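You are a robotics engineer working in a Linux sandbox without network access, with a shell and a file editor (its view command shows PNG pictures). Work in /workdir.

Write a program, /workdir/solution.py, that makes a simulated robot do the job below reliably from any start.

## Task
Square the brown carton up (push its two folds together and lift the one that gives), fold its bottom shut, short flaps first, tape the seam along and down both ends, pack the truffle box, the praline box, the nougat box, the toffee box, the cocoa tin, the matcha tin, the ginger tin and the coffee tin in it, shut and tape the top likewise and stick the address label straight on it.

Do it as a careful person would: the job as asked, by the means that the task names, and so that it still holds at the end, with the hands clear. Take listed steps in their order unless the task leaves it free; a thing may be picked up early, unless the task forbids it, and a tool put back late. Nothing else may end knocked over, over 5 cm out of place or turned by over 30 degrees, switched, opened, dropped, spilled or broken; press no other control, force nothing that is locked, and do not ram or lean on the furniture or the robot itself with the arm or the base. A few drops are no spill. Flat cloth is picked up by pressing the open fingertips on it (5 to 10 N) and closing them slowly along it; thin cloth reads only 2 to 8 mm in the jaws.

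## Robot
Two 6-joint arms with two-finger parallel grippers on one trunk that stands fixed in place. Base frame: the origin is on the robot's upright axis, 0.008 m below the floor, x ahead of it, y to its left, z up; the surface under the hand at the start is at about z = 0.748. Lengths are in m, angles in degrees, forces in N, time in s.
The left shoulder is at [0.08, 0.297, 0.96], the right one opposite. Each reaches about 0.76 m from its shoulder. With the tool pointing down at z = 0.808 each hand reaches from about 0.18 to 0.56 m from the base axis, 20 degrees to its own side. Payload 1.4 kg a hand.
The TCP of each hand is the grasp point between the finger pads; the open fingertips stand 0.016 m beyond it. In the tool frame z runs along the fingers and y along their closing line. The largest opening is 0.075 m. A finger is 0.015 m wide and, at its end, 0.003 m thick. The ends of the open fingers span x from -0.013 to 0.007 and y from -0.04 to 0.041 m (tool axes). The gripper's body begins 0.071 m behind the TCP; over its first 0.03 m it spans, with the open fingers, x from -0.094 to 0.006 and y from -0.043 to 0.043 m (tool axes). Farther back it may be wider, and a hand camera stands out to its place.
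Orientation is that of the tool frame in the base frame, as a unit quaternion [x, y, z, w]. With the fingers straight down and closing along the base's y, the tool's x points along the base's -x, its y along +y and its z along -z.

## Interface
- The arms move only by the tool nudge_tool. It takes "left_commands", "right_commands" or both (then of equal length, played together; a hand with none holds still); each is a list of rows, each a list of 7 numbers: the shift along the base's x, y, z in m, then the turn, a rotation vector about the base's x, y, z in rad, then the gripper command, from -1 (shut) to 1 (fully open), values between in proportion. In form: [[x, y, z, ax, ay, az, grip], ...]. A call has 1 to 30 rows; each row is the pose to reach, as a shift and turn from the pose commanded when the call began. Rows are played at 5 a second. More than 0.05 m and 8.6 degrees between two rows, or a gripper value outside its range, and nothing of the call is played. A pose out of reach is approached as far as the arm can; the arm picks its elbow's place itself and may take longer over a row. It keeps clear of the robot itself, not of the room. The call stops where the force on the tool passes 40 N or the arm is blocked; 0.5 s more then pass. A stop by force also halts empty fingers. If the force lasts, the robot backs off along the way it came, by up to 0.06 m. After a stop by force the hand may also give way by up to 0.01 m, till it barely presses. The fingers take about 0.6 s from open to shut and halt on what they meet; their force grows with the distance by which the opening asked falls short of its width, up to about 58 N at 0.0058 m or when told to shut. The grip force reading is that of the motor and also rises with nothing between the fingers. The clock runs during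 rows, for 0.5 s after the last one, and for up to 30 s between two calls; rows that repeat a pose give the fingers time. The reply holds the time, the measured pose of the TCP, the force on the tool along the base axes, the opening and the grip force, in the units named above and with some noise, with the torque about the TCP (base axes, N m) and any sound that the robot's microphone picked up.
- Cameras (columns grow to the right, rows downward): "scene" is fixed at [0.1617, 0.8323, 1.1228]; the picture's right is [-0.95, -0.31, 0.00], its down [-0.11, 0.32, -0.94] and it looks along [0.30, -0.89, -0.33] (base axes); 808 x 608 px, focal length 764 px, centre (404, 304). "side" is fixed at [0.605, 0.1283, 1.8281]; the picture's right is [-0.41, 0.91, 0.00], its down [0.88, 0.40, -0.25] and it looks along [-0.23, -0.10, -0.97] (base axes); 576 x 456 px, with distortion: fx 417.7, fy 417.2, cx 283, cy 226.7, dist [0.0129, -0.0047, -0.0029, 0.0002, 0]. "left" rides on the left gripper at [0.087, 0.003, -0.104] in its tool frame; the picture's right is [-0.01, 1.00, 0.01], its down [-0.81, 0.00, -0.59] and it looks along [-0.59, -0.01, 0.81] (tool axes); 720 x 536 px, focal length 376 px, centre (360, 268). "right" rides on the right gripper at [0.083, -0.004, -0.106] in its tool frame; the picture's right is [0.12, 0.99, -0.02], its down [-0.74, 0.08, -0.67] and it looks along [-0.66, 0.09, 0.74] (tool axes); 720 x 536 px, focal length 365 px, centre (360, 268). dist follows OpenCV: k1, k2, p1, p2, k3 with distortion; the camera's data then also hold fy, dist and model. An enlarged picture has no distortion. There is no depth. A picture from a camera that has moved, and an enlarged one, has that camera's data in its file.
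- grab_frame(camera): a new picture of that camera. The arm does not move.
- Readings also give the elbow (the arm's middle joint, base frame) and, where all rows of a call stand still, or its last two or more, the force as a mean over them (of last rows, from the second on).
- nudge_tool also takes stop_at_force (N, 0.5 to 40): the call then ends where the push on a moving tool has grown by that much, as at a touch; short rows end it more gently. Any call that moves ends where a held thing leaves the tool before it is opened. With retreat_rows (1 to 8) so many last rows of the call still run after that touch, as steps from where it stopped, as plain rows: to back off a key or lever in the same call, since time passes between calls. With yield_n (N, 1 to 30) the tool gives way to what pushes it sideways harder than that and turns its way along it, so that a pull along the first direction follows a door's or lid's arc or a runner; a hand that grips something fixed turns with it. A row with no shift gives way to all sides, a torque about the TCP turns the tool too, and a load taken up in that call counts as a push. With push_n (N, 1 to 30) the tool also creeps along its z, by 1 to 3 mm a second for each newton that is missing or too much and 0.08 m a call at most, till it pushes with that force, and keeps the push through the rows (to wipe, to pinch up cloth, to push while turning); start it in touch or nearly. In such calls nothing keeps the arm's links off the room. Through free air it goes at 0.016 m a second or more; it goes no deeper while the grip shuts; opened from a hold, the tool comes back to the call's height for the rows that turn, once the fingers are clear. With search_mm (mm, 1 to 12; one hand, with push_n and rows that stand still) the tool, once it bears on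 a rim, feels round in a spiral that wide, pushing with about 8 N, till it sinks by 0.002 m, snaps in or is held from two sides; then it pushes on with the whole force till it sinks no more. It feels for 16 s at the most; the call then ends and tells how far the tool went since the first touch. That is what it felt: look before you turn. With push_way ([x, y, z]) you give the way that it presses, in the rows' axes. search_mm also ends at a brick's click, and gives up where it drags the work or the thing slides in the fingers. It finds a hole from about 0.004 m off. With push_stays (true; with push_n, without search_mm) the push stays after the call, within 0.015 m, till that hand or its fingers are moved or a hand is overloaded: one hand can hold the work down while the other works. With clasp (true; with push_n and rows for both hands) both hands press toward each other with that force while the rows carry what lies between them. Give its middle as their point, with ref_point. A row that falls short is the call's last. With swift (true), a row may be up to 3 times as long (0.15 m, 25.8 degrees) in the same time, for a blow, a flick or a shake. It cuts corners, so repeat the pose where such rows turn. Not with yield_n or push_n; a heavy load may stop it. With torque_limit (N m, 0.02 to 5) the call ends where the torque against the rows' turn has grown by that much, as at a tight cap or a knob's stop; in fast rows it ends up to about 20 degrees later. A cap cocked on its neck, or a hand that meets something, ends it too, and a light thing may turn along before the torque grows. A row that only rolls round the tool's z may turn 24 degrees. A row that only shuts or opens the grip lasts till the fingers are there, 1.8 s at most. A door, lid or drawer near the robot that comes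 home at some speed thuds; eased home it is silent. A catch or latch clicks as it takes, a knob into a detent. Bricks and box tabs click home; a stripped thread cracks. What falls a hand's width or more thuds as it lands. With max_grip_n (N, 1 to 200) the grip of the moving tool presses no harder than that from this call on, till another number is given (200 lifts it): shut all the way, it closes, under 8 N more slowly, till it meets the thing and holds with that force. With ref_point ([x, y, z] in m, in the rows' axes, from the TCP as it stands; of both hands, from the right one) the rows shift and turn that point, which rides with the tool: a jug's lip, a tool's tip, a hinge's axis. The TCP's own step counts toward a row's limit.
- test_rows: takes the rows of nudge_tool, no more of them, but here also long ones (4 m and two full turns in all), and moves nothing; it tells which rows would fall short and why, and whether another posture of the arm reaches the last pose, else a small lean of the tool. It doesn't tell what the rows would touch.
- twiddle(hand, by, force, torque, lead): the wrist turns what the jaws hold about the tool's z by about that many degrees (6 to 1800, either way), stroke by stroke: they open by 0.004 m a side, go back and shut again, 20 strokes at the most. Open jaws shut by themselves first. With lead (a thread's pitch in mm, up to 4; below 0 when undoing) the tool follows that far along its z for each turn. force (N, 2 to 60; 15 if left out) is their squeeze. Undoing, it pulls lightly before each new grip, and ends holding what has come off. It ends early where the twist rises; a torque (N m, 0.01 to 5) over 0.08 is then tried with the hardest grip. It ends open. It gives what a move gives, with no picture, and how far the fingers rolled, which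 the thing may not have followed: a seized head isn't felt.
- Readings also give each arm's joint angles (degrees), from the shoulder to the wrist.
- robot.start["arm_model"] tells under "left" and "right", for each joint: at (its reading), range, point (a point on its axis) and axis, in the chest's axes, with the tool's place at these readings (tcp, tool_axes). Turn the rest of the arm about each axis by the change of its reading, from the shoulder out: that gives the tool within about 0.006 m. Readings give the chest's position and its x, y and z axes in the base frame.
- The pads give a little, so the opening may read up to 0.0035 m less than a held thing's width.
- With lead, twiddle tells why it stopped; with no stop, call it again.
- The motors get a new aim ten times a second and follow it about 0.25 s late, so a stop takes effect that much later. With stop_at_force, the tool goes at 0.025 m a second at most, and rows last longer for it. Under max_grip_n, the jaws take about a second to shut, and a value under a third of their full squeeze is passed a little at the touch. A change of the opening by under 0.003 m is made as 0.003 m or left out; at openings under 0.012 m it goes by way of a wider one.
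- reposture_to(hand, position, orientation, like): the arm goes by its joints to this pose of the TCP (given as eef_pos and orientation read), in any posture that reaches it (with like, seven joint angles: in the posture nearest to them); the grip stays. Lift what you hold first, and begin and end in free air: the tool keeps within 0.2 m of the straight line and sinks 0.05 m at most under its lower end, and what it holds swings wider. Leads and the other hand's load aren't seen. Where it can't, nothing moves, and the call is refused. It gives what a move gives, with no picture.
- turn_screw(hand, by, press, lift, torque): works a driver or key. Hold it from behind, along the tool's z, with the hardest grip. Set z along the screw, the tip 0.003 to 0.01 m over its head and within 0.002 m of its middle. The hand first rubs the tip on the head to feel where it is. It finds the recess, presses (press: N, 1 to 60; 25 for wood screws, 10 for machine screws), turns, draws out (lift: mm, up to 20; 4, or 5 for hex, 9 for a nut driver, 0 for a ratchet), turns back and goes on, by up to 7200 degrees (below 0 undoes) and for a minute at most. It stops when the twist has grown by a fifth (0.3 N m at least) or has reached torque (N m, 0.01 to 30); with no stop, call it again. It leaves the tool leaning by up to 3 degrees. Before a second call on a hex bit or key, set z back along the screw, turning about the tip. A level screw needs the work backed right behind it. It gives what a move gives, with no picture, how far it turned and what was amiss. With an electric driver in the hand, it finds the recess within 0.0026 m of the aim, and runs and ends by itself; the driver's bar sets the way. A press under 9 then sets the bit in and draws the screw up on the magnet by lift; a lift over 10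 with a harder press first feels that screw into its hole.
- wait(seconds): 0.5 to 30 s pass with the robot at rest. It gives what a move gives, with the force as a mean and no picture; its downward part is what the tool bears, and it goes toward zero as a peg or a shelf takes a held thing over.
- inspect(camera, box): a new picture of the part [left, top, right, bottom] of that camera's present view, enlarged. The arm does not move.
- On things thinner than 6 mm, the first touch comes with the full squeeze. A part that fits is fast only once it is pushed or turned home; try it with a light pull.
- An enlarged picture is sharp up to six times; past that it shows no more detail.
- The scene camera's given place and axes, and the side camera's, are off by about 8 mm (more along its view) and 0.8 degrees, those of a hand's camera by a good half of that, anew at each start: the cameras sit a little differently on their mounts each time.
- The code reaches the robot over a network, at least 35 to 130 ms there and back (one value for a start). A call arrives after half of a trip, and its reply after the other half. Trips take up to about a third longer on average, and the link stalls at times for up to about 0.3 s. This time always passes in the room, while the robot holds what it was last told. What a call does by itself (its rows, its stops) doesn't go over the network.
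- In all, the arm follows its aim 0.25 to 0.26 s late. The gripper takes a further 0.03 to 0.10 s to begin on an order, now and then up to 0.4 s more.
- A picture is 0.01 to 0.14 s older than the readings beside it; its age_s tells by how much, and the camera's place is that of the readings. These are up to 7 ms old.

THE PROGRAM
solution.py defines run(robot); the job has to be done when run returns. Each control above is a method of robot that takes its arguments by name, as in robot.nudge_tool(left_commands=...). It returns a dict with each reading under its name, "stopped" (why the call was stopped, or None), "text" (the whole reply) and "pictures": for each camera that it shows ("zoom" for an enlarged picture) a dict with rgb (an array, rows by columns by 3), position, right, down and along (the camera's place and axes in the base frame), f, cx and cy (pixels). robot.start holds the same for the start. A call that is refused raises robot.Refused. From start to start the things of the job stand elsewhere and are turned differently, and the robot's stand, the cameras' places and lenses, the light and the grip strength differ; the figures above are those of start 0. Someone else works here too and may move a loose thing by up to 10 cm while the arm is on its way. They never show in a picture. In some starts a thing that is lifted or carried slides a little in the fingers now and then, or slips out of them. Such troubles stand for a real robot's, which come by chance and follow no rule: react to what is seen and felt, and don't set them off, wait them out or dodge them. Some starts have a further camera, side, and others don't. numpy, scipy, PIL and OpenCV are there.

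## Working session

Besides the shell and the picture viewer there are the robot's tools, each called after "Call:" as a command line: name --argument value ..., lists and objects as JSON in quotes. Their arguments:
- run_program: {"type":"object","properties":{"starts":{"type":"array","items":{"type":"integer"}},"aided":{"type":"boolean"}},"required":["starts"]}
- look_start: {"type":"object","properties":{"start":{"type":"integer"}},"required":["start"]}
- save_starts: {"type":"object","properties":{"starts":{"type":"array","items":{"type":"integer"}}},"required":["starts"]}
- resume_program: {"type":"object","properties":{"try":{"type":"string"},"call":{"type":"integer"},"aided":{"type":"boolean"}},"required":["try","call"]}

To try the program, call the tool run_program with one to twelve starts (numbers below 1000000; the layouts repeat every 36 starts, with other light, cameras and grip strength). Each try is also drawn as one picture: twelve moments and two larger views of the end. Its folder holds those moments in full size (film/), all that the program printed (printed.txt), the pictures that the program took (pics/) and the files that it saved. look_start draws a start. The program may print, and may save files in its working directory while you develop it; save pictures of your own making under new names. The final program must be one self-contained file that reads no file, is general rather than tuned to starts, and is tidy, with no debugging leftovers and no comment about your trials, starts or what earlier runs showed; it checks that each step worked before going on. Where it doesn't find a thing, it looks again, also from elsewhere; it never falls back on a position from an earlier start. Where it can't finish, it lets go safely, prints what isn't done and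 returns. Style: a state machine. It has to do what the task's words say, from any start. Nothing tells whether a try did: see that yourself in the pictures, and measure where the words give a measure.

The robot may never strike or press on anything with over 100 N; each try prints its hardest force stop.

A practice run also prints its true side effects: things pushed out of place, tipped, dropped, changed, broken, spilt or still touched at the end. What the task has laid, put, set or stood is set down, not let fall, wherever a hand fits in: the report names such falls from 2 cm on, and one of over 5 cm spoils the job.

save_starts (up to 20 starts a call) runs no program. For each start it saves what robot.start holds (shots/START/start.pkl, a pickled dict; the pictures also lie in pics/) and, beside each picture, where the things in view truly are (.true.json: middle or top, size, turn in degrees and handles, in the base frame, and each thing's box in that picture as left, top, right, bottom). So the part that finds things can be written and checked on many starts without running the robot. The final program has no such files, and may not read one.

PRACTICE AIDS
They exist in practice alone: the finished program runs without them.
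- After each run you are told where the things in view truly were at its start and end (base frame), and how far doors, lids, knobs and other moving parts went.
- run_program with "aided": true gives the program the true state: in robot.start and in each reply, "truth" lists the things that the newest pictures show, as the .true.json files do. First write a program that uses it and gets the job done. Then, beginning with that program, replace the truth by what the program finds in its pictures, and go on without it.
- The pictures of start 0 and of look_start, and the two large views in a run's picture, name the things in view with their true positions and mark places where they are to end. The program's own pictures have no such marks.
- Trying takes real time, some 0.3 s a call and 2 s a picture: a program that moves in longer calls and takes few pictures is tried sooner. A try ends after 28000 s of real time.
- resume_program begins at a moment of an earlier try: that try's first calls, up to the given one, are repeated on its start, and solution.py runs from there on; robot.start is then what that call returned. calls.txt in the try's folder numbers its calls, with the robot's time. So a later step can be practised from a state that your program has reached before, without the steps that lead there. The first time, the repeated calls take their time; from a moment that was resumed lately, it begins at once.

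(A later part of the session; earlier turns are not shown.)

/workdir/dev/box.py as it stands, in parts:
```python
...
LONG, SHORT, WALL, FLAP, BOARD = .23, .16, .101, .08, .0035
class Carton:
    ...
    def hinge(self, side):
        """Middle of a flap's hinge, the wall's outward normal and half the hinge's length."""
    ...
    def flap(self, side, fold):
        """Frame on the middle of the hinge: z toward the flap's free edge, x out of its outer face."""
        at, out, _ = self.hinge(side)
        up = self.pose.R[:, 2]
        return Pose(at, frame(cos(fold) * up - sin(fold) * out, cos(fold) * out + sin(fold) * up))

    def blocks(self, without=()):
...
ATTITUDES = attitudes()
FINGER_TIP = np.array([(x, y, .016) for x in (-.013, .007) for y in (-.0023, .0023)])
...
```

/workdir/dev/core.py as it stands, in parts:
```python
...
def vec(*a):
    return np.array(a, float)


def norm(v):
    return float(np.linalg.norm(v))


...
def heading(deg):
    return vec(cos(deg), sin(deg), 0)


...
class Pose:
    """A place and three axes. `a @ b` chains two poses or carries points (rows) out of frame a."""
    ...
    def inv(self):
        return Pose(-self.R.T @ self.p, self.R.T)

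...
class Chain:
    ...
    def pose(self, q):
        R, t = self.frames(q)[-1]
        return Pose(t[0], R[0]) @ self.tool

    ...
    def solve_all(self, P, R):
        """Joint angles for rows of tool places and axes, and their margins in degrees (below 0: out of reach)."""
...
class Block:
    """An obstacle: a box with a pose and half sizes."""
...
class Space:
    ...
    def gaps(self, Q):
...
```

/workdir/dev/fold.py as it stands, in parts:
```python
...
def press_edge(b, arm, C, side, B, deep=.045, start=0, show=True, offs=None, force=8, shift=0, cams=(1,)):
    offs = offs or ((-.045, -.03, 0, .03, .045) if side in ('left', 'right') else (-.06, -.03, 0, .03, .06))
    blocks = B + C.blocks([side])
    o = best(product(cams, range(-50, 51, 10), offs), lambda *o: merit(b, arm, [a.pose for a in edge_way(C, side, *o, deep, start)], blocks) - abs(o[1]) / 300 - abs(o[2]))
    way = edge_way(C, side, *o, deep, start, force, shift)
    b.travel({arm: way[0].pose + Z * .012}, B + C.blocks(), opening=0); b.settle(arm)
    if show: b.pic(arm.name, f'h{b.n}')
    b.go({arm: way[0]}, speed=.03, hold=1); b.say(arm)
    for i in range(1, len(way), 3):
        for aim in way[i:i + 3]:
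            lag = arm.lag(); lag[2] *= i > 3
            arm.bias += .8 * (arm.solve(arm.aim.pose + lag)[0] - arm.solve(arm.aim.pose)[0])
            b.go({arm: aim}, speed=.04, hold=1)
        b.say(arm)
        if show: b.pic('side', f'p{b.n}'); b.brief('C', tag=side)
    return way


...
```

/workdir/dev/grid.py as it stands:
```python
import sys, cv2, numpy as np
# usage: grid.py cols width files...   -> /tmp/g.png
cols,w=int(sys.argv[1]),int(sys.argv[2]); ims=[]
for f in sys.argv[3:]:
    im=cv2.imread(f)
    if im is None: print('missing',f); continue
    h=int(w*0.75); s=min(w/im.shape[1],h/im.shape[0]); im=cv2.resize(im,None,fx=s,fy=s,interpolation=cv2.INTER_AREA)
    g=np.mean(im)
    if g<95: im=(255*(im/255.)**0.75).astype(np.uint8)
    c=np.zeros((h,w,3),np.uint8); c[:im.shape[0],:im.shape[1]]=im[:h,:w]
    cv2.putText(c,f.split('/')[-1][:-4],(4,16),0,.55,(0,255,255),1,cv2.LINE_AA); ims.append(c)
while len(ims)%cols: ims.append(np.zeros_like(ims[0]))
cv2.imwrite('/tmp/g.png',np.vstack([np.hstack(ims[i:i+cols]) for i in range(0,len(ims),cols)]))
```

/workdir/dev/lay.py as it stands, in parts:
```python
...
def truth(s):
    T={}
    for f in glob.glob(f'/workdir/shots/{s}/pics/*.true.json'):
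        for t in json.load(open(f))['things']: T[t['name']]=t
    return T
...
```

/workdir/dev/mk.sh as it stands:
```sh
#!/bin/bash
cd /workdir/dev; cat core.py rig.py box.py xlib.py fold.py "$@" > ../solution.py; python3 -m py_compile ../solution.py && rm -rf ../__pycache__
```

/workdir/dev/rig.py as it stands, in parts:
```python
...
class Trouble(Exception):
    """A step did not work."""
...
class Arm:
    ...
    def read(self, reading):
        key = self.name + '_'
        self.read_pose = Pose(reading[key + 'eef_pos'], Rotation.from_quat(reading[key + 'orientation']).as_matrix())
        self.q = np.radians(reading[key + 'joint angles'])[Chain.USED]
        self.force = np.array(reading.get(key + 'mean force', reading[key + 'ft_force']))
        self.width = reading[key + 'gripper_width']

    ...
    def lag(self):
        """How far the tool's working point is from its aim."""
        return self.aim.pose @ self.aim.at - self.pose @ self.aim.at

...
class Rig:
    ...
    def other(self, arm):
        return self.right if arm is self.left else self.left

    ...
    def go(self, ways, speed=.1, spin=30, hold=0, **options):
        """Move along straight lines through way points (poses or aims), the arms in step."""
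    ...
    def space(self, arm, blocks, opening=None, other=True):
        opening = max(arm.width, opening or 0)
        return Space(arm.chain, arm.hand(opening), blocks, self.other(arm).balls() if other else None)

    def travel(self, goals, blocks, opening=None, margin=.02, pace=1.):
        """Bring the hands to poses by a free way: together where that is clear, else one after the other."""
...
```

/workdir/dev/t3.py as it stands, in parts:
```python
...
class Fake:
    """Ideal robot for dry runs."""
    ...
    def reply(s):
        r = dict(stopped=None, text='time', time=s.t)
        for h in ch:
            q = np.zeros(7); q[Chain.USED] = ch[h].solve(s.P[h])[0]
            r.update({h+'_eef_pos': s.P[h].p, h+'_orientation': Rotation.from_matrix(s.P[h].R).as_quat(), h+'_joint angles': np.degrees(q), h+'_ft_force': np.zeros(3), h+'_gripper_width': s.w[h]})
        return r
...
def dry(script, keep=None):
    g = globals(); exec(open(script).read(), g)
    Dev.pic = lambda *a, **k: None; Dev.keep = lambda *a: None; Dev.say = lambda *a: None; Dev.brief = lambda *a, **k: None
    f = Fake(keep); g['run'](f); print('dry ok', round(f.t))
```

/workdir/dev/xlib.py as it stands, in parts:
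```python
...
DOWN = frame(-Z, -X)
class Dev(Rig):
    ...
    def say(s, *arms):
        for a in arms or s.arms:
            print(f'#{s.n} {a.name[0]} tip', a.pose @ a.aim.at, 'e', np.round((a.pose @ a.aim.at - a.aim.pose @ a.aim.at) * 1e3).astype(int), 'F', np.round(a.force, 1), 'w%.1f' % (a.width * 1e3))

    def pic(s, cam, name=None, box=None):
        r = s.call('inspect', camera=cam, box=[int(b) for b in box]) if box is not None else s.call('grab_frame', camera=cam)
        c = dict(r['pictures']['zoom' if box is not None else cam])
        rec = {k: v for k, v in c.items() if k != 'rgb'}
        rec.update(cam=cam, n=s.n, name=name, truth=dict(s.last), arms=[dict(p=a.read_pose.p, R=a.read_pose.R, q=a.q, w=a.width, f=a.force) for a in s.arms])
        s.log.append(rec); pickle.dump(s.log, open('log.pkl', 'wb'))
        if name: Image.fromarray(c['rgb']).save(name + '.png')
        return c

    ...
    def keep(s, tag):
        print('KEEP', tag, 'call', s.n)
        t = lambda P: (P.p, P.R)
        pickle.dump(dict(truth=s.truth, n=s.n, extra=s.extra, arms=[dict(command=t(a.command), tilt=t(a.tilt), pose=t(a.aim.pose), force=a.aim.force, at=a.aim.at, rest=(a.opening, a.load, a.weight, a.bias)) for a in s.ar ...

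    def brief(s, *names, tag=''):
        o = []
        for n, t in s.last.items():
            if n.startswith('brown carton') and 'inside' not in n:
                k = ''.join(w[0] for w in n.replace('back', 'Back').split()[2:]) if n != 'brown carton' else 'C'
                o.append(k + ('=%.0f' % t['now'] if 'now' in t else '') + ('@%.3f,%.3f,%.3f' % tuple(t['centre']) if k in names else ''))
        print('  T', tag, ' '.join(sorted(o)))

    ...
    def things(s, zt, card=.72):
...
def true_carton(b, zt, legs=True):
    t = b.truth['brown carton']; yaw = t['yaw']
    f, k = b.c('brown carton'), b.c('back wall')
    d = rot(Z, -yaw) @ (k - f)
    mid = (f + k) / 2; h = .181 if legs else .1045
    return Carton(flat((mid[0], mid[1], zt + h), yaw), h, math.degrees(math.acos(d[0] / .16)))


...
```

Call:
resume_program --try "041_start0" --call 163 --aided true

```text
start 0: the program ran to its end; ended at 291 s after 41 calls; force stops 0; side effects: none; picture: runs/043_start0/film.png
truly, at the start (base frame, m): brown carton middle [0.387, 0.045, 0.749], turned -89.0 degrees; truffle box middle [0.423, 0.257, 0.766], turned -152.0 degrees; brown carton inside top [0.343, 0.044, 0.831], turned -89.0 degrees; praline box middle [0.328, 0.382, 0.766], turned 79.0 degrees; nougat box middle [0.602, 0.26, 0.766], turned 83.0 degrees; toffee box middle [0.51, 0.197, 0.766], turned -107.0 degrees; cocoa tin middle [0.322, 0.272, 0.766], turned 84.0 degrees; matcha tin middle [0.476, 0.336, 0.766], turned -6.0 degrees; ginger tin middle [0.392, 0.38, 0.766], turned 173.0 degrees; coffee tin middle [0.311, 0.206, 0.766], turned 79.0 degrees; address label middle [0.366, -0.559, 0.823], turned -68.0 degrees; brown carton back bottom flap middle [0.3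, -0.117, 0.759], turned to 0.0 degrees (shut 90.0, open 0.0); brown carton front bottom flap middle [0.296, 0.043, 0.749], turned to 0.0 degrees (shut 90.0, open 0.0); brown carton left bottom flap middle [0.299, 0.078, 0.756], turned to 0.0 degrees (shut 90.0, open 0.0); brown carton back wall middle [0.391, -0.115, 0.759], turned to 178.0 degrees (shut 90.0, open 0.0); brown carton left wall middle [0.387, 0.08, 0.756], turned to 2.0 degrees (shut 90.0, open 0.0)
truly, at the end (base frame, m): brown carton middle [0.382, -0.129, 0.879], turned -44.0 degrees; truffle box middle [0.423, 0.257, 0.766], turned -152.0 degrees; brown carton inside top [0.439, -0.071, 0.924], turned -44.0 degrees; praline box middle [0.328, 0.382, 0.766], turned 79.0 degrees; nougat box middle [0.602, 0.26, 0.766], turned 83.0 degrees; toffee box middle [0.51, 0.197, 0.766], turned -107.0 degrees; cocoa tin middle [0.322, 0.272, 0.766], turned 84.0 degrees; matcha tin middle [0.476, 0.336, 0.766], turned -6.0 degrees; ginger tin middle [0.392, 0.38, 0.766], turned 173.0 degrees; coffee tin middle [0.311, 0.206, 0.766], turned 79.0 degrees; address label middle [0.366, -0.559, 0.823], turned -68.0 degrees; red tape gun middle [0.37, -0.36, 0.777], turned -11.0 degrees; brown carton front bottom flap middle [0.382, -0.13, 0.971], turned to -0.7 degrees (shut 90.0, open 0.0); label feeder middle [0.396, -0.546, 0.785], turned -68.0 degrees; brown carton front top flap middle [0.382, -0.129, 0.788], turned to 0.2 degrees (shut 90.0, open 0.0); brown carton right bottom flap middle [0.497, -0.125, 0.921], turned to 97.6 degrees (shut 90.0, open 0.0)
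truly, parts that move: brown carton back bottom flap turns from 90 (shut) to 0 (open) degrees: 0 at the start, -0.3 to 0 on the way, -0.3 at the end; brown carton front bottom flap turns from 90 (shut) to 0 (open) degrees: 0 at the start, -0.7 to 0.1 on the way, -0.7 at the end; brown carton left bottom flap turns from 90 (shut) to 0 (open) degrees: 0 at the start, 0 to 167.1 on the way, 97.5 at the end; brown carton back wall turns from 90 (shut) to 0 (open) degrees: 178 at the start, 92.4 to 178 on the way, 92.4 at the end; brown carton left wall turns from 90 (shut) to 0 (open) degrees: 2 at the start, 2 to 87.6 on the way, 87.6 at the end; brown carton front top flap turns from 90 (shut) to 0 (open) degrees: 0.1 at the start, 0.1 to 0.2 on the way, 0.2 at the end; brown carton right bottom flap turns from 90 (shut) to 0 (open) degrees: 71.9 at the start, 71.9 to 172 on the way, 97.6 at the end; brown carton right wall turns from 90 (shut) to 0 (open) degrees: 87.6 at the start, 86.9 to 87.6 on the way, 86.9 at the end
tf=1 rw=87
  !! 177 stopped in row 2 (right hand): the held thing left the tool; the commanded pose is now the measured one ['stopped in row 2 (right hand): the held thing left the tool; the commanded pose is now the measured one']
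#177 r tip [ 0.4906 -0.1744  0.8972] e [0 0 0] F [1.2 0.5 1.7] w19.4
  grip 3.2
  T  C@0.382,-0.124,0.879 fbf=-0 ftf=0 rbf=160 rtf=1 rw=87
  T  C@0.382,-0.124,0.879 fbf=-0 ftf=0 rbf=160 rtf=1 rw=87
  !! 180 stopped in row 3 (right hand): the held thing left the tool; the commanded pose is now the measured one ['stopped in row 3 (right hand): the held thing left the tool; the commanded pose is now the measured one']
#180 r tip [ 0.4914 -0.171   0.9001] e [0 0 0] F [-6.6 -2.4 -0.2] w10.8
  grip 10.9
  T  C@0.380,-0.120,0.880 fbf=-1 ftf=0 rbf=172 rtf=1 rw=87
  T  C@0.380,-0.120,0.880 fbf=-1 ftf=0 rbf=172 rtf=1 rw=87
  T rest C@0.385,-0.126,0.879 fbf=-1 ftf=0 rbf=129
KEEP right call 185
best [(0.49, (1, -10, 0, 0.02)), (0.37, (1, -10, 10, 0.02)), (0.29, (1, -10, -10, 0.02)), (0.27, (1, -20, 10, 0.02))]
#188 r tip [ 0.3485 -0.0158  0.8949] e [-1  0 -1] F [-0.6  0.2  3.5] w74.9
  T  Bw=92 C@0.384,-0.126,0.879 fbf=-1 lbf=121 ltf=-0 lw=88
#190 r tip [ 0.3461 -0.0128  0.8948] e [ 3 -3 -1] F [ 1.4 -0.6  1.2] w50.0
  grip 1.8
  T  Bw=92 C@0.379,-0.123,0.879 fbf=-1 lbf=126 ltf=-0 lw=88
  T  Bw=92 C@0.379,-0.123,0.879 fbf=-1 lbf=126 ltf=-0 lw=88
  !! 193 stopped in row 1 (right hand): the held thing left the tool; the commanded pose is now the measured one ['stopped in row 1 (right hand): the held thing left the tool; the commanded pose is now the measured one']
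#193 r tip [ 0.3445 -0.0105  0.8947] e [0 0 0] F [1.  0.1 1. ] w28.8
  grip 3.5
  T  Bw=92 C@0.384,-0.128,0.879 fbf=-1 lbf=144 ltf=-0 lw=88
  T  Bw=92 C@0.384,-0.128,0.879 fbf=-1 lbf=144 ltf=-0 lw=88
#196 r tip [ 0.3446 -0.0106  0.8947] e [ 1 -1 -1] F [1.4 1.5 0.2] w20.2
  grip 3.7
  T  Bw=92 C@0.386,-0.131,0.879 fbf=-1 lbf=154 ltf=-0 lw=88
  T  Bw=92 C@0.386,-0.131,0.879 fbf=-1 lbf=154 ltf=-0 lw=88
  !! 199 stopped in row 2 (right hand): the held thing left the tool; the commanded pose is now the measured one ['stopped in row 2 (right hand): the held thing left the tool; the commanded pose is now the measured one']
#199 r tip [ 0.3441 -0.0106  0.8945] e [0 0 0] F [ 1.3  1.2 -0.4] w10.8
  grip 3.6
  T  Bw=92 C@0.389,-0.134,0.879 fbf=-1 lbf=167 ltf=-0 lw=88
  T  Bw=92 C@0.389,-0.134,0.879 fbf=-1 lbf=167 ltf=-0 lw=88
  T rest C@0.382,-0.129,0.879 fbf=-1 ftf=0 rbf=98
KEEP left call 204
```

```bash
cd /workdir/dev
cat > e14.py <<'E'

def run(robot):
    b=Dev(robot,'043_start0/left'); L,R=b.arms; zt=.748
    B=b.things(zt); b.go({R:R.aim.pose+vec(-.0,-.05,0)})
    b.pic('side','a'); b.brief('C',tag='free'); C=true_carton(b,zt); C.folds.update(right=95,left=95)
    for arm,side,start in ((L,'front',0),(L,'back',0)):
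        way=press_edge(b,arm,C,side,B,deep=-.003,start=start,shift=.003,force=10,cams=(1,-1))
        b.pic('scene',side+'d'); b.brief('C')
        arm.bias*=0; b.go({arm:[way[-1].pose+Z*.09]},speed=.04); C.folds[side]=45
        b.travel({arm:Pose((.26,.3,.99),DOWN)},B+C.blocks())
        b.pic('side',side); b.brief('C',tag='rest'); folds=C.folds; C=true_carton(b,zt); C.folds=folds
        b.keep(side)
E
python3 - <<'E'
s=open('fold.py').read()
s=s.replace("            lag = arm.lag(); lag[2] *= i > 3\n","            lag = arm.lag()\n            if lag[2] < -.016: b.say(arm); raise Trouble('jam')\n            lag[2] *= i > 3\n")
open('fold.py','w').write(s)
E
./q <<'E'
from t3 import *
dry('e14.py','043_start0/left')
E
./mk.sh e14.py; cd ../runs/041_start0; ls h*.png;  python3 ../../dev/grid.py 2 600 h*.png
```

```text
best [(1.03, (-1, 30, 0)), (0.76, (-1, 30, -0.03)), (0.64, (-1, 20, -0.06)), (0.56, (-1, 30, -0.06))]
h129.png
h151.pngTraceback (most recent call last):
  File "<stdin>", line 2, in <module>
  File "/workdir/dev/t3.py", line 35, in dry
    f = Fake(keep); g['run'](f); print('dry ok', round(f.t))
                    ~~~~~~~~^^^
  File "<string>", line 7, in run
  File "<string>", line 757, in press_edge
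t3.Trouble: jam
```

View /tmp/g.png

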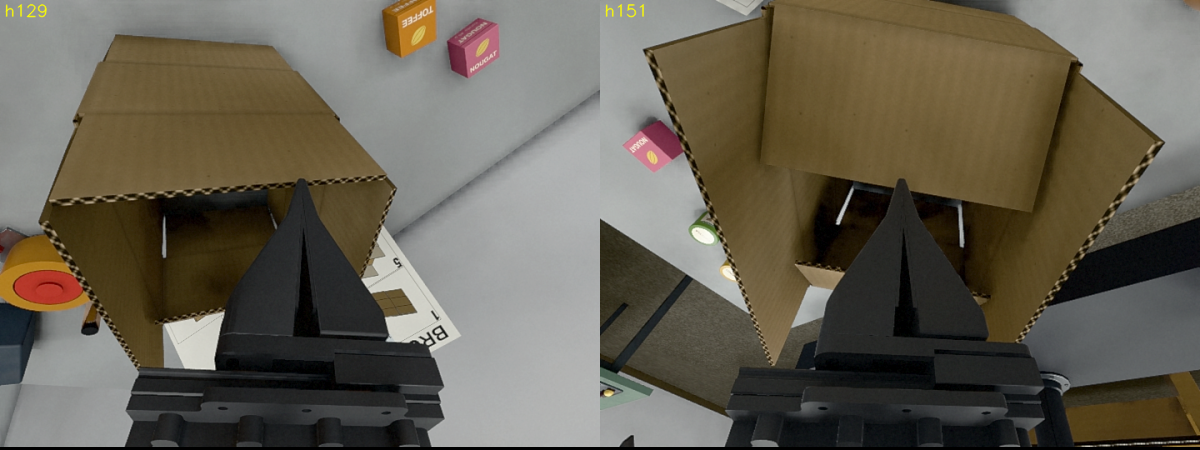

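```bash
cd /workdir/dev; sed -i "s/    Dev.pic = lambda/    STIFFNESS[:] = 1e6\n    Dev.pic = lambda/; s/h+'_gripper_width': s.w\[h\]/h+'_gripper_width': s.w[h], h+'_gripper_force': 0/" t3.py; ./q <<'E'
from t3 import *
dry('e14.py','043_start0/left')
E
./mk.sh e14.py
```

```text
best [(1.03, (-1, 30, 0)), (0.76, (-1, 30, -0.03)), (0.64, (-1, 20, -0.06)), (0.56, (-1, 30, -0.06))]
best [(1.56, (-1, -40, 0)), (1.33, (-1, -50, 0)), (1.23, (-1, -30, 0)), (0.8, (-1, -40, -0.03))]
dry ok 51
```

Call:
resume_program --try "043_start0" --call 204 --aided true

```text
start 0: the program crashed; ended at 310 s after 16 calls; force stops 0; side effects: order carton front bottom is still touched; picture: runs/044_start0/film.png
truly, at the start (base frame, m): brown carton middle [0.387, 0.045, 0.749], turned -89.0 degrees; truffle box middle [0.423, 0.257, 0.766], turned -152.0 degrees; brown carton inside top [0.343, 0.044, 0.831], turned -89.0 degrees; praline box middle [0.328, 0.382, 0.766], turned 79.0 degrees; nougat box middle [0.602, 0.26, 0.766], turned 83.0 degrees; toffee box middle [0.51, 0.197, 0.766], turned -107.0 degrees; cocoa tin middle [0.322, 0.272, 0.766], turned 84.0 degrees; matcha tin middle [0.476, 0.336, 0.766], turned -6.0 degrees; ginger tin middle [0.392, 0.38, 0.766], turned 173.0 degrees; coffee tin middle [0.311, 0.206, 0.766], turned 79.0 degrees; address label middle [0.366, -0.559, 0.823], turned -68.0 degrees; brown carton back bottom flap middle [0.3, -0.117, 0.759], turned to 0.0 degrees (shut 90.0, open 0.0); brown carton front bottom flap middle [0.296, 0.043, 0.749], turned to 0.0 degrees (shut 90.0, open 0.0); brown carton left bottom flap middle [0.299, 0.078, 0.756], turned to 0.0 degrees (shut 90.0, open 0.0); brown carton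 back wall middle [0.391, -0.115, 0.759], turned to 178.0 degrees (shut 90.0, open 0.0); brown carton left wall middle [0.387, 0.08, 0.756], turned to 2.0 degrees (shut 90.0, open 0.0)
truly, at the end (base frame, m): brown carton middle [0.413, -0.086, 0.888], turned -49.0 degrees; truffle box middle [0.423, 0.257, 0.766], turned -152.0 degrees; brown carton inside top [0.476, -0.031, 0.928], turned -49.0 degrees; praline box middle [0.328, 0.382, 0.766], turned 79.0 degrees; nougat box middle [0.602, 0.26, 0.766], turned 83.0 degrees; toffee box middle [0.51, 0.197, 0.766], turned -107.0 degrees; cocoa tin middle [0.322, 0.272, 0.766], turned 84.0 degrees; matcha tin middle [0.476, 0.336, 0.766], turned -6.0 degrees; ginger tin middle [0.392, 0.38, 0.766], turned 173.0 degrees; coffee tin middle [0.311, 0.206, 0.766], turned 79.0 degrees; address label middle [0.366, -0.559, 0.823], turned -68.0 degrees; brown carton front bottom flap middle [0.418, -0.082, 0.979], turned to 2.3 degrees (shut 90.0, open 0.0); brown carton right bottom flap middle [0.53, -0.09, 0.925], turned to 97.4 degrees (shut 90.0, open 0.0); brown carton left bottom flap middle [0.427, 0.023, 0.928], turned to 93.1 degrees (shut 90.0, open 0.0); brown carton back bottom flap middle [0.544, 0.02, 0.97], turned to -0.3 degrees (shut 90.0, open 0.0); brown carton right wall middle [0.554, -0.123, 0.884], turned to 87.6 degrees (shut 90.0, open 0.0)
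truly, parts that move: brown carton back bottom flap turns from 90 (shut) to 0 (open) degrees: 0 at the start, -0.3 to 0 on the way, -0.3 at the end; brown carton front bottom flap turns from 90 (shut) to 0 (open) degrees: 0 at the start, -0.7 to 2.3 on the way, 2.3 at the end; brown carton left bottom flap turns from 90 (shut) to 0 (open) degrees: 0 at the start, 0 to 167.1 on the way, 93.1 at the end; brown carton back wall turns from 90 (shut) to 0 (open) degrees: 178 at the start, 92.4 to 178 on the way, 92.4 at the end; brown carton left wall turns from 90 (shut) to 0 (open) degrees: 2 at the start, 2 to 87.6 on the way, 87.6 at the end; brown carton front top flap turns from 90 (shut) to 0 (open) degrees: 0.1 at the start, 0.1 to 0.2 on the way, 0.2 at the end; brown carton right bottom flap turns from 90 (shut) to 0 (open) degrees: 71.9 at the start, 71.9 to 172 on the way, 97.4 at the end; brown carton right wall turns from 90 (shut) to 0 (open) degrees: 87.6 at the start, 86.9 to 88.5 on the way, 87.6 at the end
  T free C@0.382,-0.129,0.879 fbf=-1 ftf=0 rbf=98
best [(1.03, (-1, 30, 0)), (0.76, (-1, 30, -0.03)), (0.64, (-1, 20, -0.06)), (0.56, (-1, 30, -0.06))]
#212 l tip [ 0.3535 -0.1109  0.9542] e [-26  21 -55] F [-3.6  7.4 -3.3] w0.0
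#215 l tip [ 0.4009 -0.1119  0.948 ] e [  1  -1 -56] F [-3.   4.8 -1.9] w0.0
  T front Bbf=-0 C@0.401,-0.112,0.879 fbf=0 lbf=93 lw=88 rbf=98
#219 l tip [ 0.4365 -0.0979  0.9983] e [ 13 -11  17] F [-2.  -0.3 -1.2] w0.0
  T front Bbf=-0 C@0.413,-0.086,0.888 fbf=2 lbf=93 rbf=97 rw=88
#220 l tip [ 0.4365 -0.0979  0.9983] e [ 13 -11  17] F [-2.  -0.3 -1.2] w0.0
Traceback (most recent call last):
  File "solution.py", line 787, in run
    way=press_edge(b,arm,C,side,B,deep=-.003,start=start,shift=.003,force=10,cams=(1,-1))
  File "solution.py", line 757, in press_edge
    if lag[2] < -.016: b.say(arm); raise Trouble('jam')
                                   ^^^^^^^^^^^^^^^^^^^^
<run_path>.Trouble: jam
```

```bash
cd /workdir/dev; cat >> t3.py <<'E'
def project(c, P):
    Q = (np.atleast_2d(P) - c['position']) @ np.array([c[k] for k in ('right', 'down', 'along')]).T
    return Q[:, :2] / Q[:, 2:] * c['f'] + [c['cx'], c['cy']]
def draw_carton(img, c, C, col=(0, 255, 0)):
    for side, f in C.folds.items():
        h = C.hinge(side)[2]
        for F, z in ((C.flap(side, f), FLAP), (C.flap(side, 0), -WALL)):
            P = F @ np.array([(BOARD / 2, -h, 0), (BOARD / 2, h, 0), (BOARD / 2, h, z), (BOARD / 2, -h, z)])
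            cv2.polylines(img, [np.round(project(c, P) * 4).astype(np.int32)], True, col, 1, cv2.LINE_AA, 2)
E
./q <<'E'
from t3 import *
log=pickle.load(open('../runs/044_start0/log.pkl','rb'))
f=Fake('043_start0/left'); b=Dev(f,'043_start0/left'); b.truth.update(log[0]['truth'])
C=true_carton(b,.748); C.folds.update(right=97,left=97); print(C.pose.p,C.corner,b.truth['brown carton'],b.truth['brown carton back wall'])
c=log[1]; img=cv2.imread(f"../runs/044_start0/{c['name']}.png"); draw_carton(img,c,C)
a=c['arms'][0]; T=Pose(a['p'],a['R'])
for p in project(c,T@FINGER_TIP): cv2.circle(img,tuple(int(x) for x in p),2,(0,0,255),-1)
cv2.imwrite('/tmp/g.png',img)
E
```

```text
[ 0.441 -0.073  0.929] 87.46370496984979 {'name': 'brown carton', 'centre': [0.382, -0.129, 0.879], 'size': [0.23, 0.101, 0.004], 'yaw': -44.0, 'tilt': 90, 'foot_top_z': [0.829, 0.93]} {'name': 'brown carton back wall', 'centre': [0.5, -0.017, 0.879], 'moves': 'turns', 'axis': [0.0, 0.0, 1.0], 'pivot': [0.582, -0.098, 0.879], 'now': 92.4, 'shut_open': [90.0, 0.0]}
```

View /tmp/g.png

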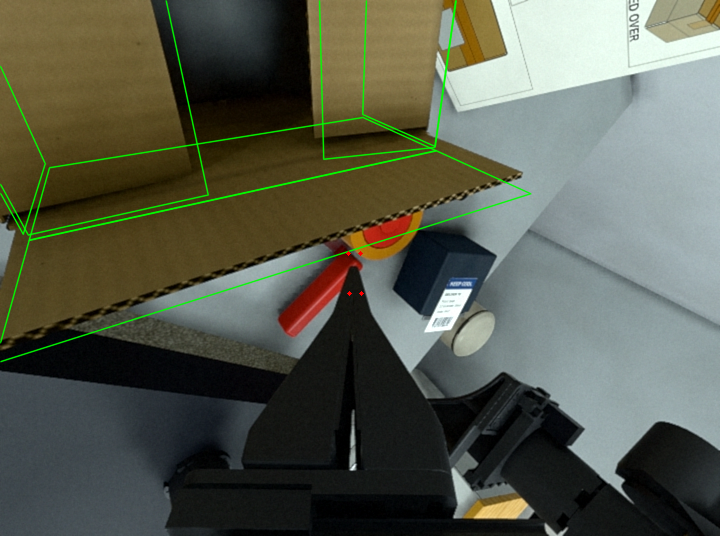

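```bash
cd /workdir/dev
./q <<'E'
import pickle,cv2,numpy as np
rows=[]
S=list(range(18))+list(range(36,54))
ims=[]
for s in S:
    st=pickle.load(open(f'../shots/{s}/start.pkl','rb'))
    p=st['pictures']
    if s<4 or s==40: print(s,{k:(v['rgb'].shape[:2],round(v['f']),v.get('model'),v.get('dist')) for k,v in p.items()})
    im=cv2.resize(p['scene']['rgb'],(250,188),interpolation=cv2.INTER_AREA)[:,:,::-1].copy(); cv2.putText(im,str(s),(3,14),0,.5,(0,255,255),1); ims.append(im)
print([ (s,k,v['model']) for s in S for k,v in pickle.load(open(f'../shots/{s}/start.pkl','rb'))['pictures'].items() if 'dist' in v and k!='side'])
print({v.get('model') for s in S for k,v in pickle.load(open(f'../shots/{s}/start.pkl','rb'))['pictures'].items()})
cv2.imwrite('/tmp/g.png',np.vstack([np.hstack(ims[i:i+6]) for i in range(0,36,6)]))
E
```

```text
0 {'scene': ((608, 808), 764, None, None), 'right': ((536, 720), 365, None, None), 'left': ((536, 720), 376, None, None), 'side': ((456, 576), 418, 'radial', array([ 0.0129, -0.0047, -0.0029,  0.0002,  0.    ]))}
1 {'scene': ((608, 808), 812, None, None), 'right': ((536, 720), 377, None, None), 'left': ((536, 720), 374, None, None), 'side': ((456, 576), 432, 'radial', array([ 0.0069, -0.0105, -0.0001,  0.0013,  0.    ]))}
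2 {'scene': ((608, 808), 769, None, None), 'right': ((536, 720), 328, None, None), 'left': ((536, 720), 323, None, None), 'side': ((456, 576), 619, 'radial', array([ 0.0015,  0.0075, -0.002 , -0.0002,  0.    ]))}
3 {'scene': ((608, 808), 835, None, None), 'right': ((536, 720), 378, None, None), 'left': ((536, 720), 352, None, None), 'side': ((456, 576), 532, 'radial', array([ 0.0413, -0.0042,  0.0004, -0.0006,  0.    ]))}
40 {'scene': ((608, 808), 736, None, None), 'right': ((536, 720), 335, None, None), 'left': ((536, 720), 376, None, None), 'side': ((456, 576), 524, 'radial', array([ 0.0533, -0.0117, -0.0007, -0.001 ,  0.    ]))}
[]
{None, 'radial'}
```

View /tmp/g.png

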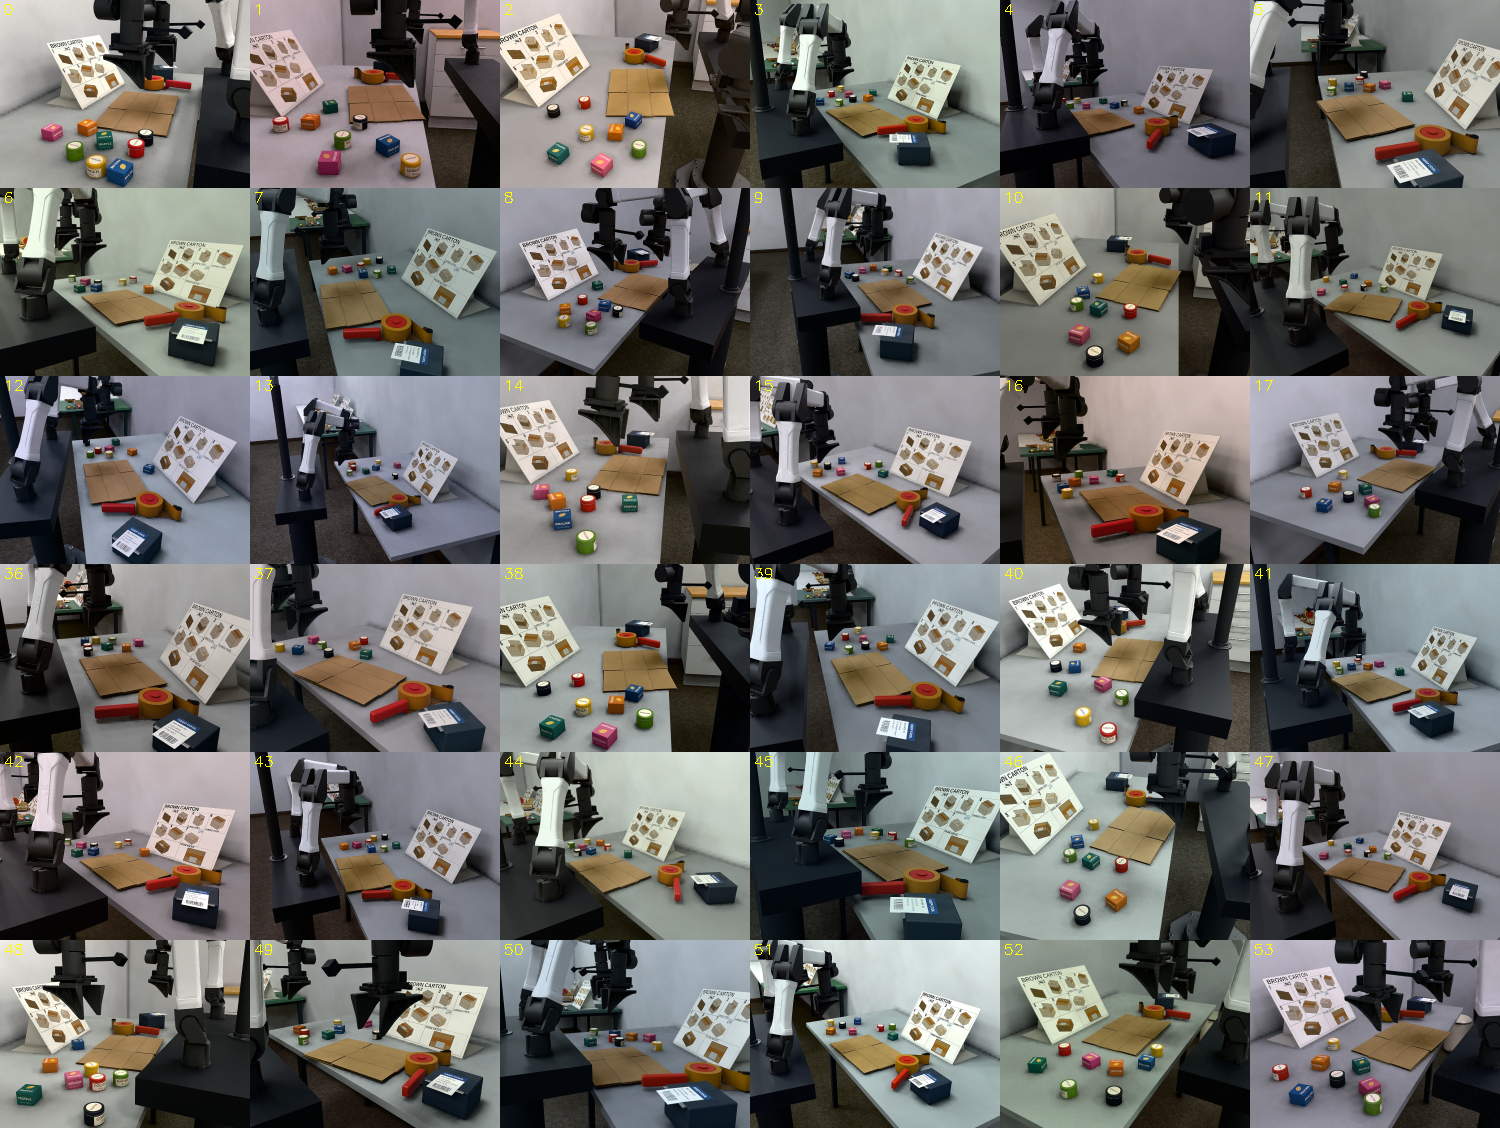

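```bash
cd /workdir/dev; cat > e16.py <<'E'

def run(robot):
    b=Dev(robot); L,R=b.arms
    t=b.truth['brown carton']; zt=t['centre'][2]-.0015
    b.truth.setdefault('red tape gun', dict(centre=[.4, -.35, .777], yaw=-8, tilt=0))
    B=b.things(zt)+[Block(Pose((.5,0,zt)),(.4,.7,.09))]
    mid=np.array(t['centre'])+heading(t['yaw'])*.08
    rng=np.random.default_rng(1)
    park={L:Pose((.25,.5,.97),DOWN),R:Pose((.25,-.5,.97),DOWN)}
    for arm in b.arms:
        b.travel({b.other(arm):park[b.other(arm)]},B)
        c=robot.start['pictures'][arm.name]; T0=Pose(robot.start[arm.name+'_eef_pos'],Rotation.from_quat(robot.start[arm.name+'_orientation']).as_matrix())
        M=T0.inv()@Pose(c['position'],np.array([c[k] for k in ('right','down','along')]).T)
        n=60000; Rs=ATTITUDES[rng.integers(len(ATTITUDES),size=n)]
        ray=np.column_stack([rng.uniform(-.25,.25,n),rng.uniform(-.3,0,n),np.ones(n)])*rng.uniform(.25,.48,(n,1))
        P=mid-np.einsum('nij,nj->ni',Rs,M@ray)
        Q,m=arm.chain.solve_all(P,Rs); cam=P+Rs@M.p
        k=np.flatnonzero((m>12)&((cam[:,2]-zt)>.65*np.linalg.norm(cam-mid,axis=1)))[:3000]
        k=k[b.space(arm,B,.075).gaps(Q[k])>.035]
        W=vec(1.5,1.5,1.5,1,1,.6); pick=[k[0]]
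        while len(pick)<18:
            d=np.linalg.norm((Q[k][:,None]-Q[pick])*W,axis=2).min(1); pick.append(k[d.argmax()])
        order=[pick.pop(0)]
        while pick: order.append(pick.pop(int(np.linalg.norm((Q[pick]-Q[order[-1]])*W,axis=1).argmin())))
        order+= [order[i] for i in (12,8,3)]
        for j,i in enumerate(order):
            b.travel({arm:Pose(P[i],Rs[i])},B,opening=0 if j%5==4 else .075); b.go({arm:arm.aim},hold=1)
            b.pic(arm.name,f'{arm.name}{j}')
        b.travel({arm:park[arm]},B)
    b.pic('scene','scene'); b.pic('side','side')
E
./q <<'E'
from t3 import *
st=pickle.load(open('../shots/0/start.pkl','rb')); import json
st['truth']=json.load(open('/workdir/shots/0/pics/000_side.true.json'))['things']
exec(open('e16.py').read()); Dev.pic=lambda *a:None
f=Fake(start=st); run(f); print(f.t)
E
./mk.sh e16.py
```

```text
192.1999999999999
```

Call:
run_program --starts '[0,6]' --aided true

```text
start 0: the program crashed; ended at 121 s after 77 calls; force stops 0; side effects: none; picture: runs/045_start0/film.png
truly, at the start (base frame, m): brown carton middle [0.387, 0.045, 0.749], turned -89.0 degrees; truffle box middle [0.423, 0.257, 0.766], turned -152.0 degrees; brown carton inside top [0.343, 0.044, 0.831], turned -89.0 degrees; praline box middle [0.328, 0.382, 0.766], turned 79.0 degrees; nougat box middle [0.602, 0.26, 0.766], turned 83.0 degrees; toffee box middle [0.51, 0.197, 0.766], turned -107.0 degrees; cocoa tin middle [0.322, 0.272, 0.766], turned 84.0 degrees; matcha tin middle [0.476, 0.336, 0.766], turned -6.0 degrees; ginger tin middle [0.392, 0.38, 0.766], turned 173.0 degrees; coffee tin middle [0.311, 0.206, 0.766], turned 79.0 degrees; address label middle [0.366, -0.559, 0.823], turned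 -68.0 degrees; brown carton back bottom flap middle [0.3, -0.117, 0.759], turned to 0.0 degrees (shut 90.0, open 0.0); brown carton front bottom flap middle [0.296, 0.043, 0.749], turned to 0.0 degrees (shut 90.0, open 0.0); brown carton left bottom flap middle [0.299, 0.078, 0.756], turned to 0.0 degrees (shut 90.0, open 0.0); brown carton back wall middle [0.391, -0.115, 0.759], turned to 178.0 degrees (shut 90.0, open 0.0); brown carton left wall middle [0.387, 0.08, 0.756], turned to 2.0 degrees (shut 90.0, open 0.0)
truly, at the end (base frame, m): brown carton middle [0.387, 0.045, 0.749], turned -89.0 degrees; truffle box middle [0.423, 0.257, 0.766], turned -152.0 degrees; brown carton inside top [0.343, 0.044, 0.831], turned -89.0 degrees; praline box middle [0.328, 0.382, 0.766], turned 79.0 degrees; nougat box middle [0.602, 0.26, 0.766], turned 83.0 degrees; toffee box middle [0.51, 0.197, 0.766], turned -107.0 degrees; cocoa tin middle [0.322, 0.272, 0.766], turned 84.0 degrees; matcha tin middle [0.476, 0.336, 0.766], turned -6.0 degrees; ginger tin middle [0.392, 0.38, 0.766], turned 173.0 degrees; coffee tin middle [0.311, 0.206, 0.766], turned 79.0 degrees; address label middle [0.366, -0.559, 0.823], turned -68.0 degrees; brown carton right bottom flap middle [0.305, -0.152, 0.752], turned to -0.0 degrees (shut 90.0, open 0.0); brown carton back bottom flap middle [0.3, -0.117, 0.759], turned to 0.0 degrees (shut 90.0, open 0.0); brown carton back wall middle [0.391, -0.115, 0.759], turned to 178.0 degrees (shut 90.0, open 0.0); red tape gun middle [0.37, -0.36, 0.777], turned -11.0 degrees; brown carton front bottom flap middle [0.296, 0.043, 0.749], turned to 0.0 degrees (shut 90.0, open 0.0)
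truly, parts that move: brown carton back bottom flap turns from 90 (shut) to 0 (open) degrees: 0 at the start, 0 to 0 on the way, 0 at the end; brown carton front bottom flap turns from 90 (shut) to 0 (open) degrees: 0 at the start, 0 to 0 on the way, 0 at the end; brown carton left bottom flap turns from 90 (shut) to 0 (open) degrees: 0 at the start, 0 to 0 on the way, 0 at the end; brown carton back wall turns from 90 (shut) to 0 (open) degrees: 178 at the start, 178 to 178 on the way, 178 at the end; brown carton left wall turns from 90 (shut) to 0 (open) degrees: 2 at the start, 2 to 2 on the way, 2 at the end; brown carton left top flap turns from 90 (shut) to 0 (open) degrees: 0 at the start, 0 to 0 on the way, 0 at the end; brown carton front top flap turns from 90 (shut) to 0 (open) degrees: 0 at the start, 0 to 0 on the way, 0 at the end; brown carton back top flap turns from 90 (shut) to 0 (open) degrees: 0 at the start, 0 to 0 on the way, 0 at the end
  !! 77 None ["right hand out of reach, approached as far as the arm can: row 10 (row 10: the arm would meet the robot's body; short by 0.009 m and 10.0 degrees)"]
Traceback (most recent call last):
  File "solution.py", line 807, in run
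    b.travel({arm:Pose(P[i],Rs[i])},B,opening=0 if j%5==4 else .075); b.go({arm:arm.aim},hold=1)
    ~~~~~~~~^^^^^^^^^^^^^^^^^^^^^^^^^^^^^^^^^^^^^^^^^^^^^^^^^^^^^^^^
  File "solution.py", line 484, in travel
    self.follow({arm: joint_rows(arm.chain, way, pace)}, opening)
    ~~~~~~~~~~~^^^^^^^^^^^^^^^^^^^^^^^^^^^^^^^^^^^^^^^^^^^^^^^^^^
  File "solution.py", line 492, in follow
    raise Trouble(f'an arm was stopped on its way: {stopped}')
<run_path>.Trouble: an arm was stopped on its way: out of reach

start 6: the program ran to its end; ended at 202 s after 134 calls; force stops 0; side effects: none; picture: runs/045_start6/film.png
truly, at the start (base frame, m): brown carton middle [0.475, 0.042, 0.732], turned -93.0 degrees; truffle box middle [0.379, 0.253, 0.749], turned 99.0 degrees; brown carton inside top [0.43, 0.044, 0.814], turned -93.0 degrees; praline box middle [0.463, 0.225, 0.749], turned 119.0 degrees; nougat box middle [0.461, 0.377, 0.749], turned 124.0 degrees; toffee box middle [0.684, 0.054, 0.749], turned 64.0 degrees; cocoa tin middle [0.732, 0.276, 0.749], turned -48.0 degrees; matcha tin middle [0.421, 0.498, 0.749], turned -51.0 degrees; ginger tin middle [0.646, 0.256, 0.749], turned -78.0 degrees; coffee tin middle [0.509, 0.304, 0.749], turned 39.0 degrees; address label middle [0.41, -0.497, 0.806], turned -57.0 degrees; brown carton back bottom flap middle [0.375, -0.113, 0.742], turned to 0.0 degrees (shut 90.0, open 0.0); brown carton front bottom flap middle [0.383, 0.046, 0.732], turned to 0.0 degrees (shut 90.0, open 0.0); brown carton right bottom flap middle [0.377, -0.148, 0.735], turned to -0.0 degrees (shut 90.0, open 0.0); brown carton left bottom flap middle [0.389, 0.081, 0.739], turned to 0.0 degrees (shut 90.0, open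 0.0); brown carton back wall middle [0.467, -0.118, 0.742], turned to 178.0 degrees (shut 90.0, open 0.0)
truly, at the end (base frame, m): brown carton middle [0.475, 0.042, 0.732], turned -93.0 degrees; truffle box middle [0.379, 0.253, 0.749], turned 99.0 degrees; brown carton inside top [0.43, 0.044, 0.814], turned -93.0 degrees; praline box middle [0.463, 0.225, 0.749], turned 119.0 degrees; nougat box middle [0.461, 0.377, 0.749], turned 124.0 degrees; toffee box middle [0.684, 0.054, 0.749], turned 64.0 degrees; cocoa tin middle [0.732, 0.276, 0.749], turned -48.0 degrees; matcha tin middle [0.421, 0.498, 0.749], turned -51.0 degrees; ginger tin middle [0.646, 0.256, 0.749], turned -78.0 degrees; coffee tin middle [0.509, 0.304, 0.749], turned 39.0 degrees; address label middle [0.41, -0.497, 0.806], turned -57.0 degrees; label feeder middle [0.438, -0.479, 0.768], turned -57.0 degrees; brown carton right bottom flap middle [0.377, -0.148, 0.735], turned to -0.0 degrees (shut 90.0, open 0.0); red tape gun middle [0.561, -0.307, 0.76], turned -13.0 degrees
truly, parts that move: brown carton back bottom flap turns from 90 (shut) to 0 (open) degrees: 0 at the start, 0 to 0 on the way, 0 at the end; brown carton front bottom flap turns from 90 (shut) to 0 (open) degrees: 0 at the start, 0 to 0 on the way, 0 at the end; brown carton right bottom flap turns from 90 (shut) to 0 (open) degrees: -0 at the start, -0 to -0 on the way, -0 at the end; brown carton left bottom flap turns from 90 (shut) to 0 (open) degrees: 0 at the start, 0 to 0 on the way, 0 at the end; brown carton back wall turns from 90 (shut) to 0 (open) degrees: 178 at the start, 178 to 178 on the way, 178 at the end; brown carton left wall turns from 90 (shut) to 0 (open) degrees: 2 at the start, 2 to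 2 on the way, 2 at the end; brown carton left top flap turns from 90 (shut) to 0 (open) degrees: 0 at the start, 0 to 0 on the way, 0 at the end; brown carton front top flap turns from 90 (shut) to 0 (open) degrees: 0 at the start, 0 to 0 on the way, 0 at the end
```

```bash
cd /workdir/runs/045_start6; ls -la --time-style=full-iso ../045_start0/left0.png ../045_start0/log.pkl left0.png log.pkl | cut -c30-; python3 ../../dev/grid.py 3 560 left0.png left4.png left7.png right2.png right9.png right14.png; cd ../../dev; ./q <<'E'
from t3 import *
log=pickle.load(open('../runs/045_start0/log.pkl','rb')); c=log[-1]; a=c['arms'][1]; print(c['name'],a['p'],np.degrees(a['q']))
E
tail -2 ../runs/045_start0/calls.txt | cut -c1-300
```

```text
73 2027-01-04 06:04:39.805791078 +0000 ../045_start0/left0.png
61 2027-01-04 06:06:09.929795386 +0000 ../045_start0/log.pkl
59 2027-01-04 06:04:39.832945082 +0000 left0.png
91 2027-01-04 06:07:22.569324438 +0000 log.pkl
right2 [ 0.2044 -0.198   0.9994] [100.5 -40.7 151.7  67.1 149.9 -49.9]
76 117.0 s grab_frame
77 120.7 s nudge_tool
```

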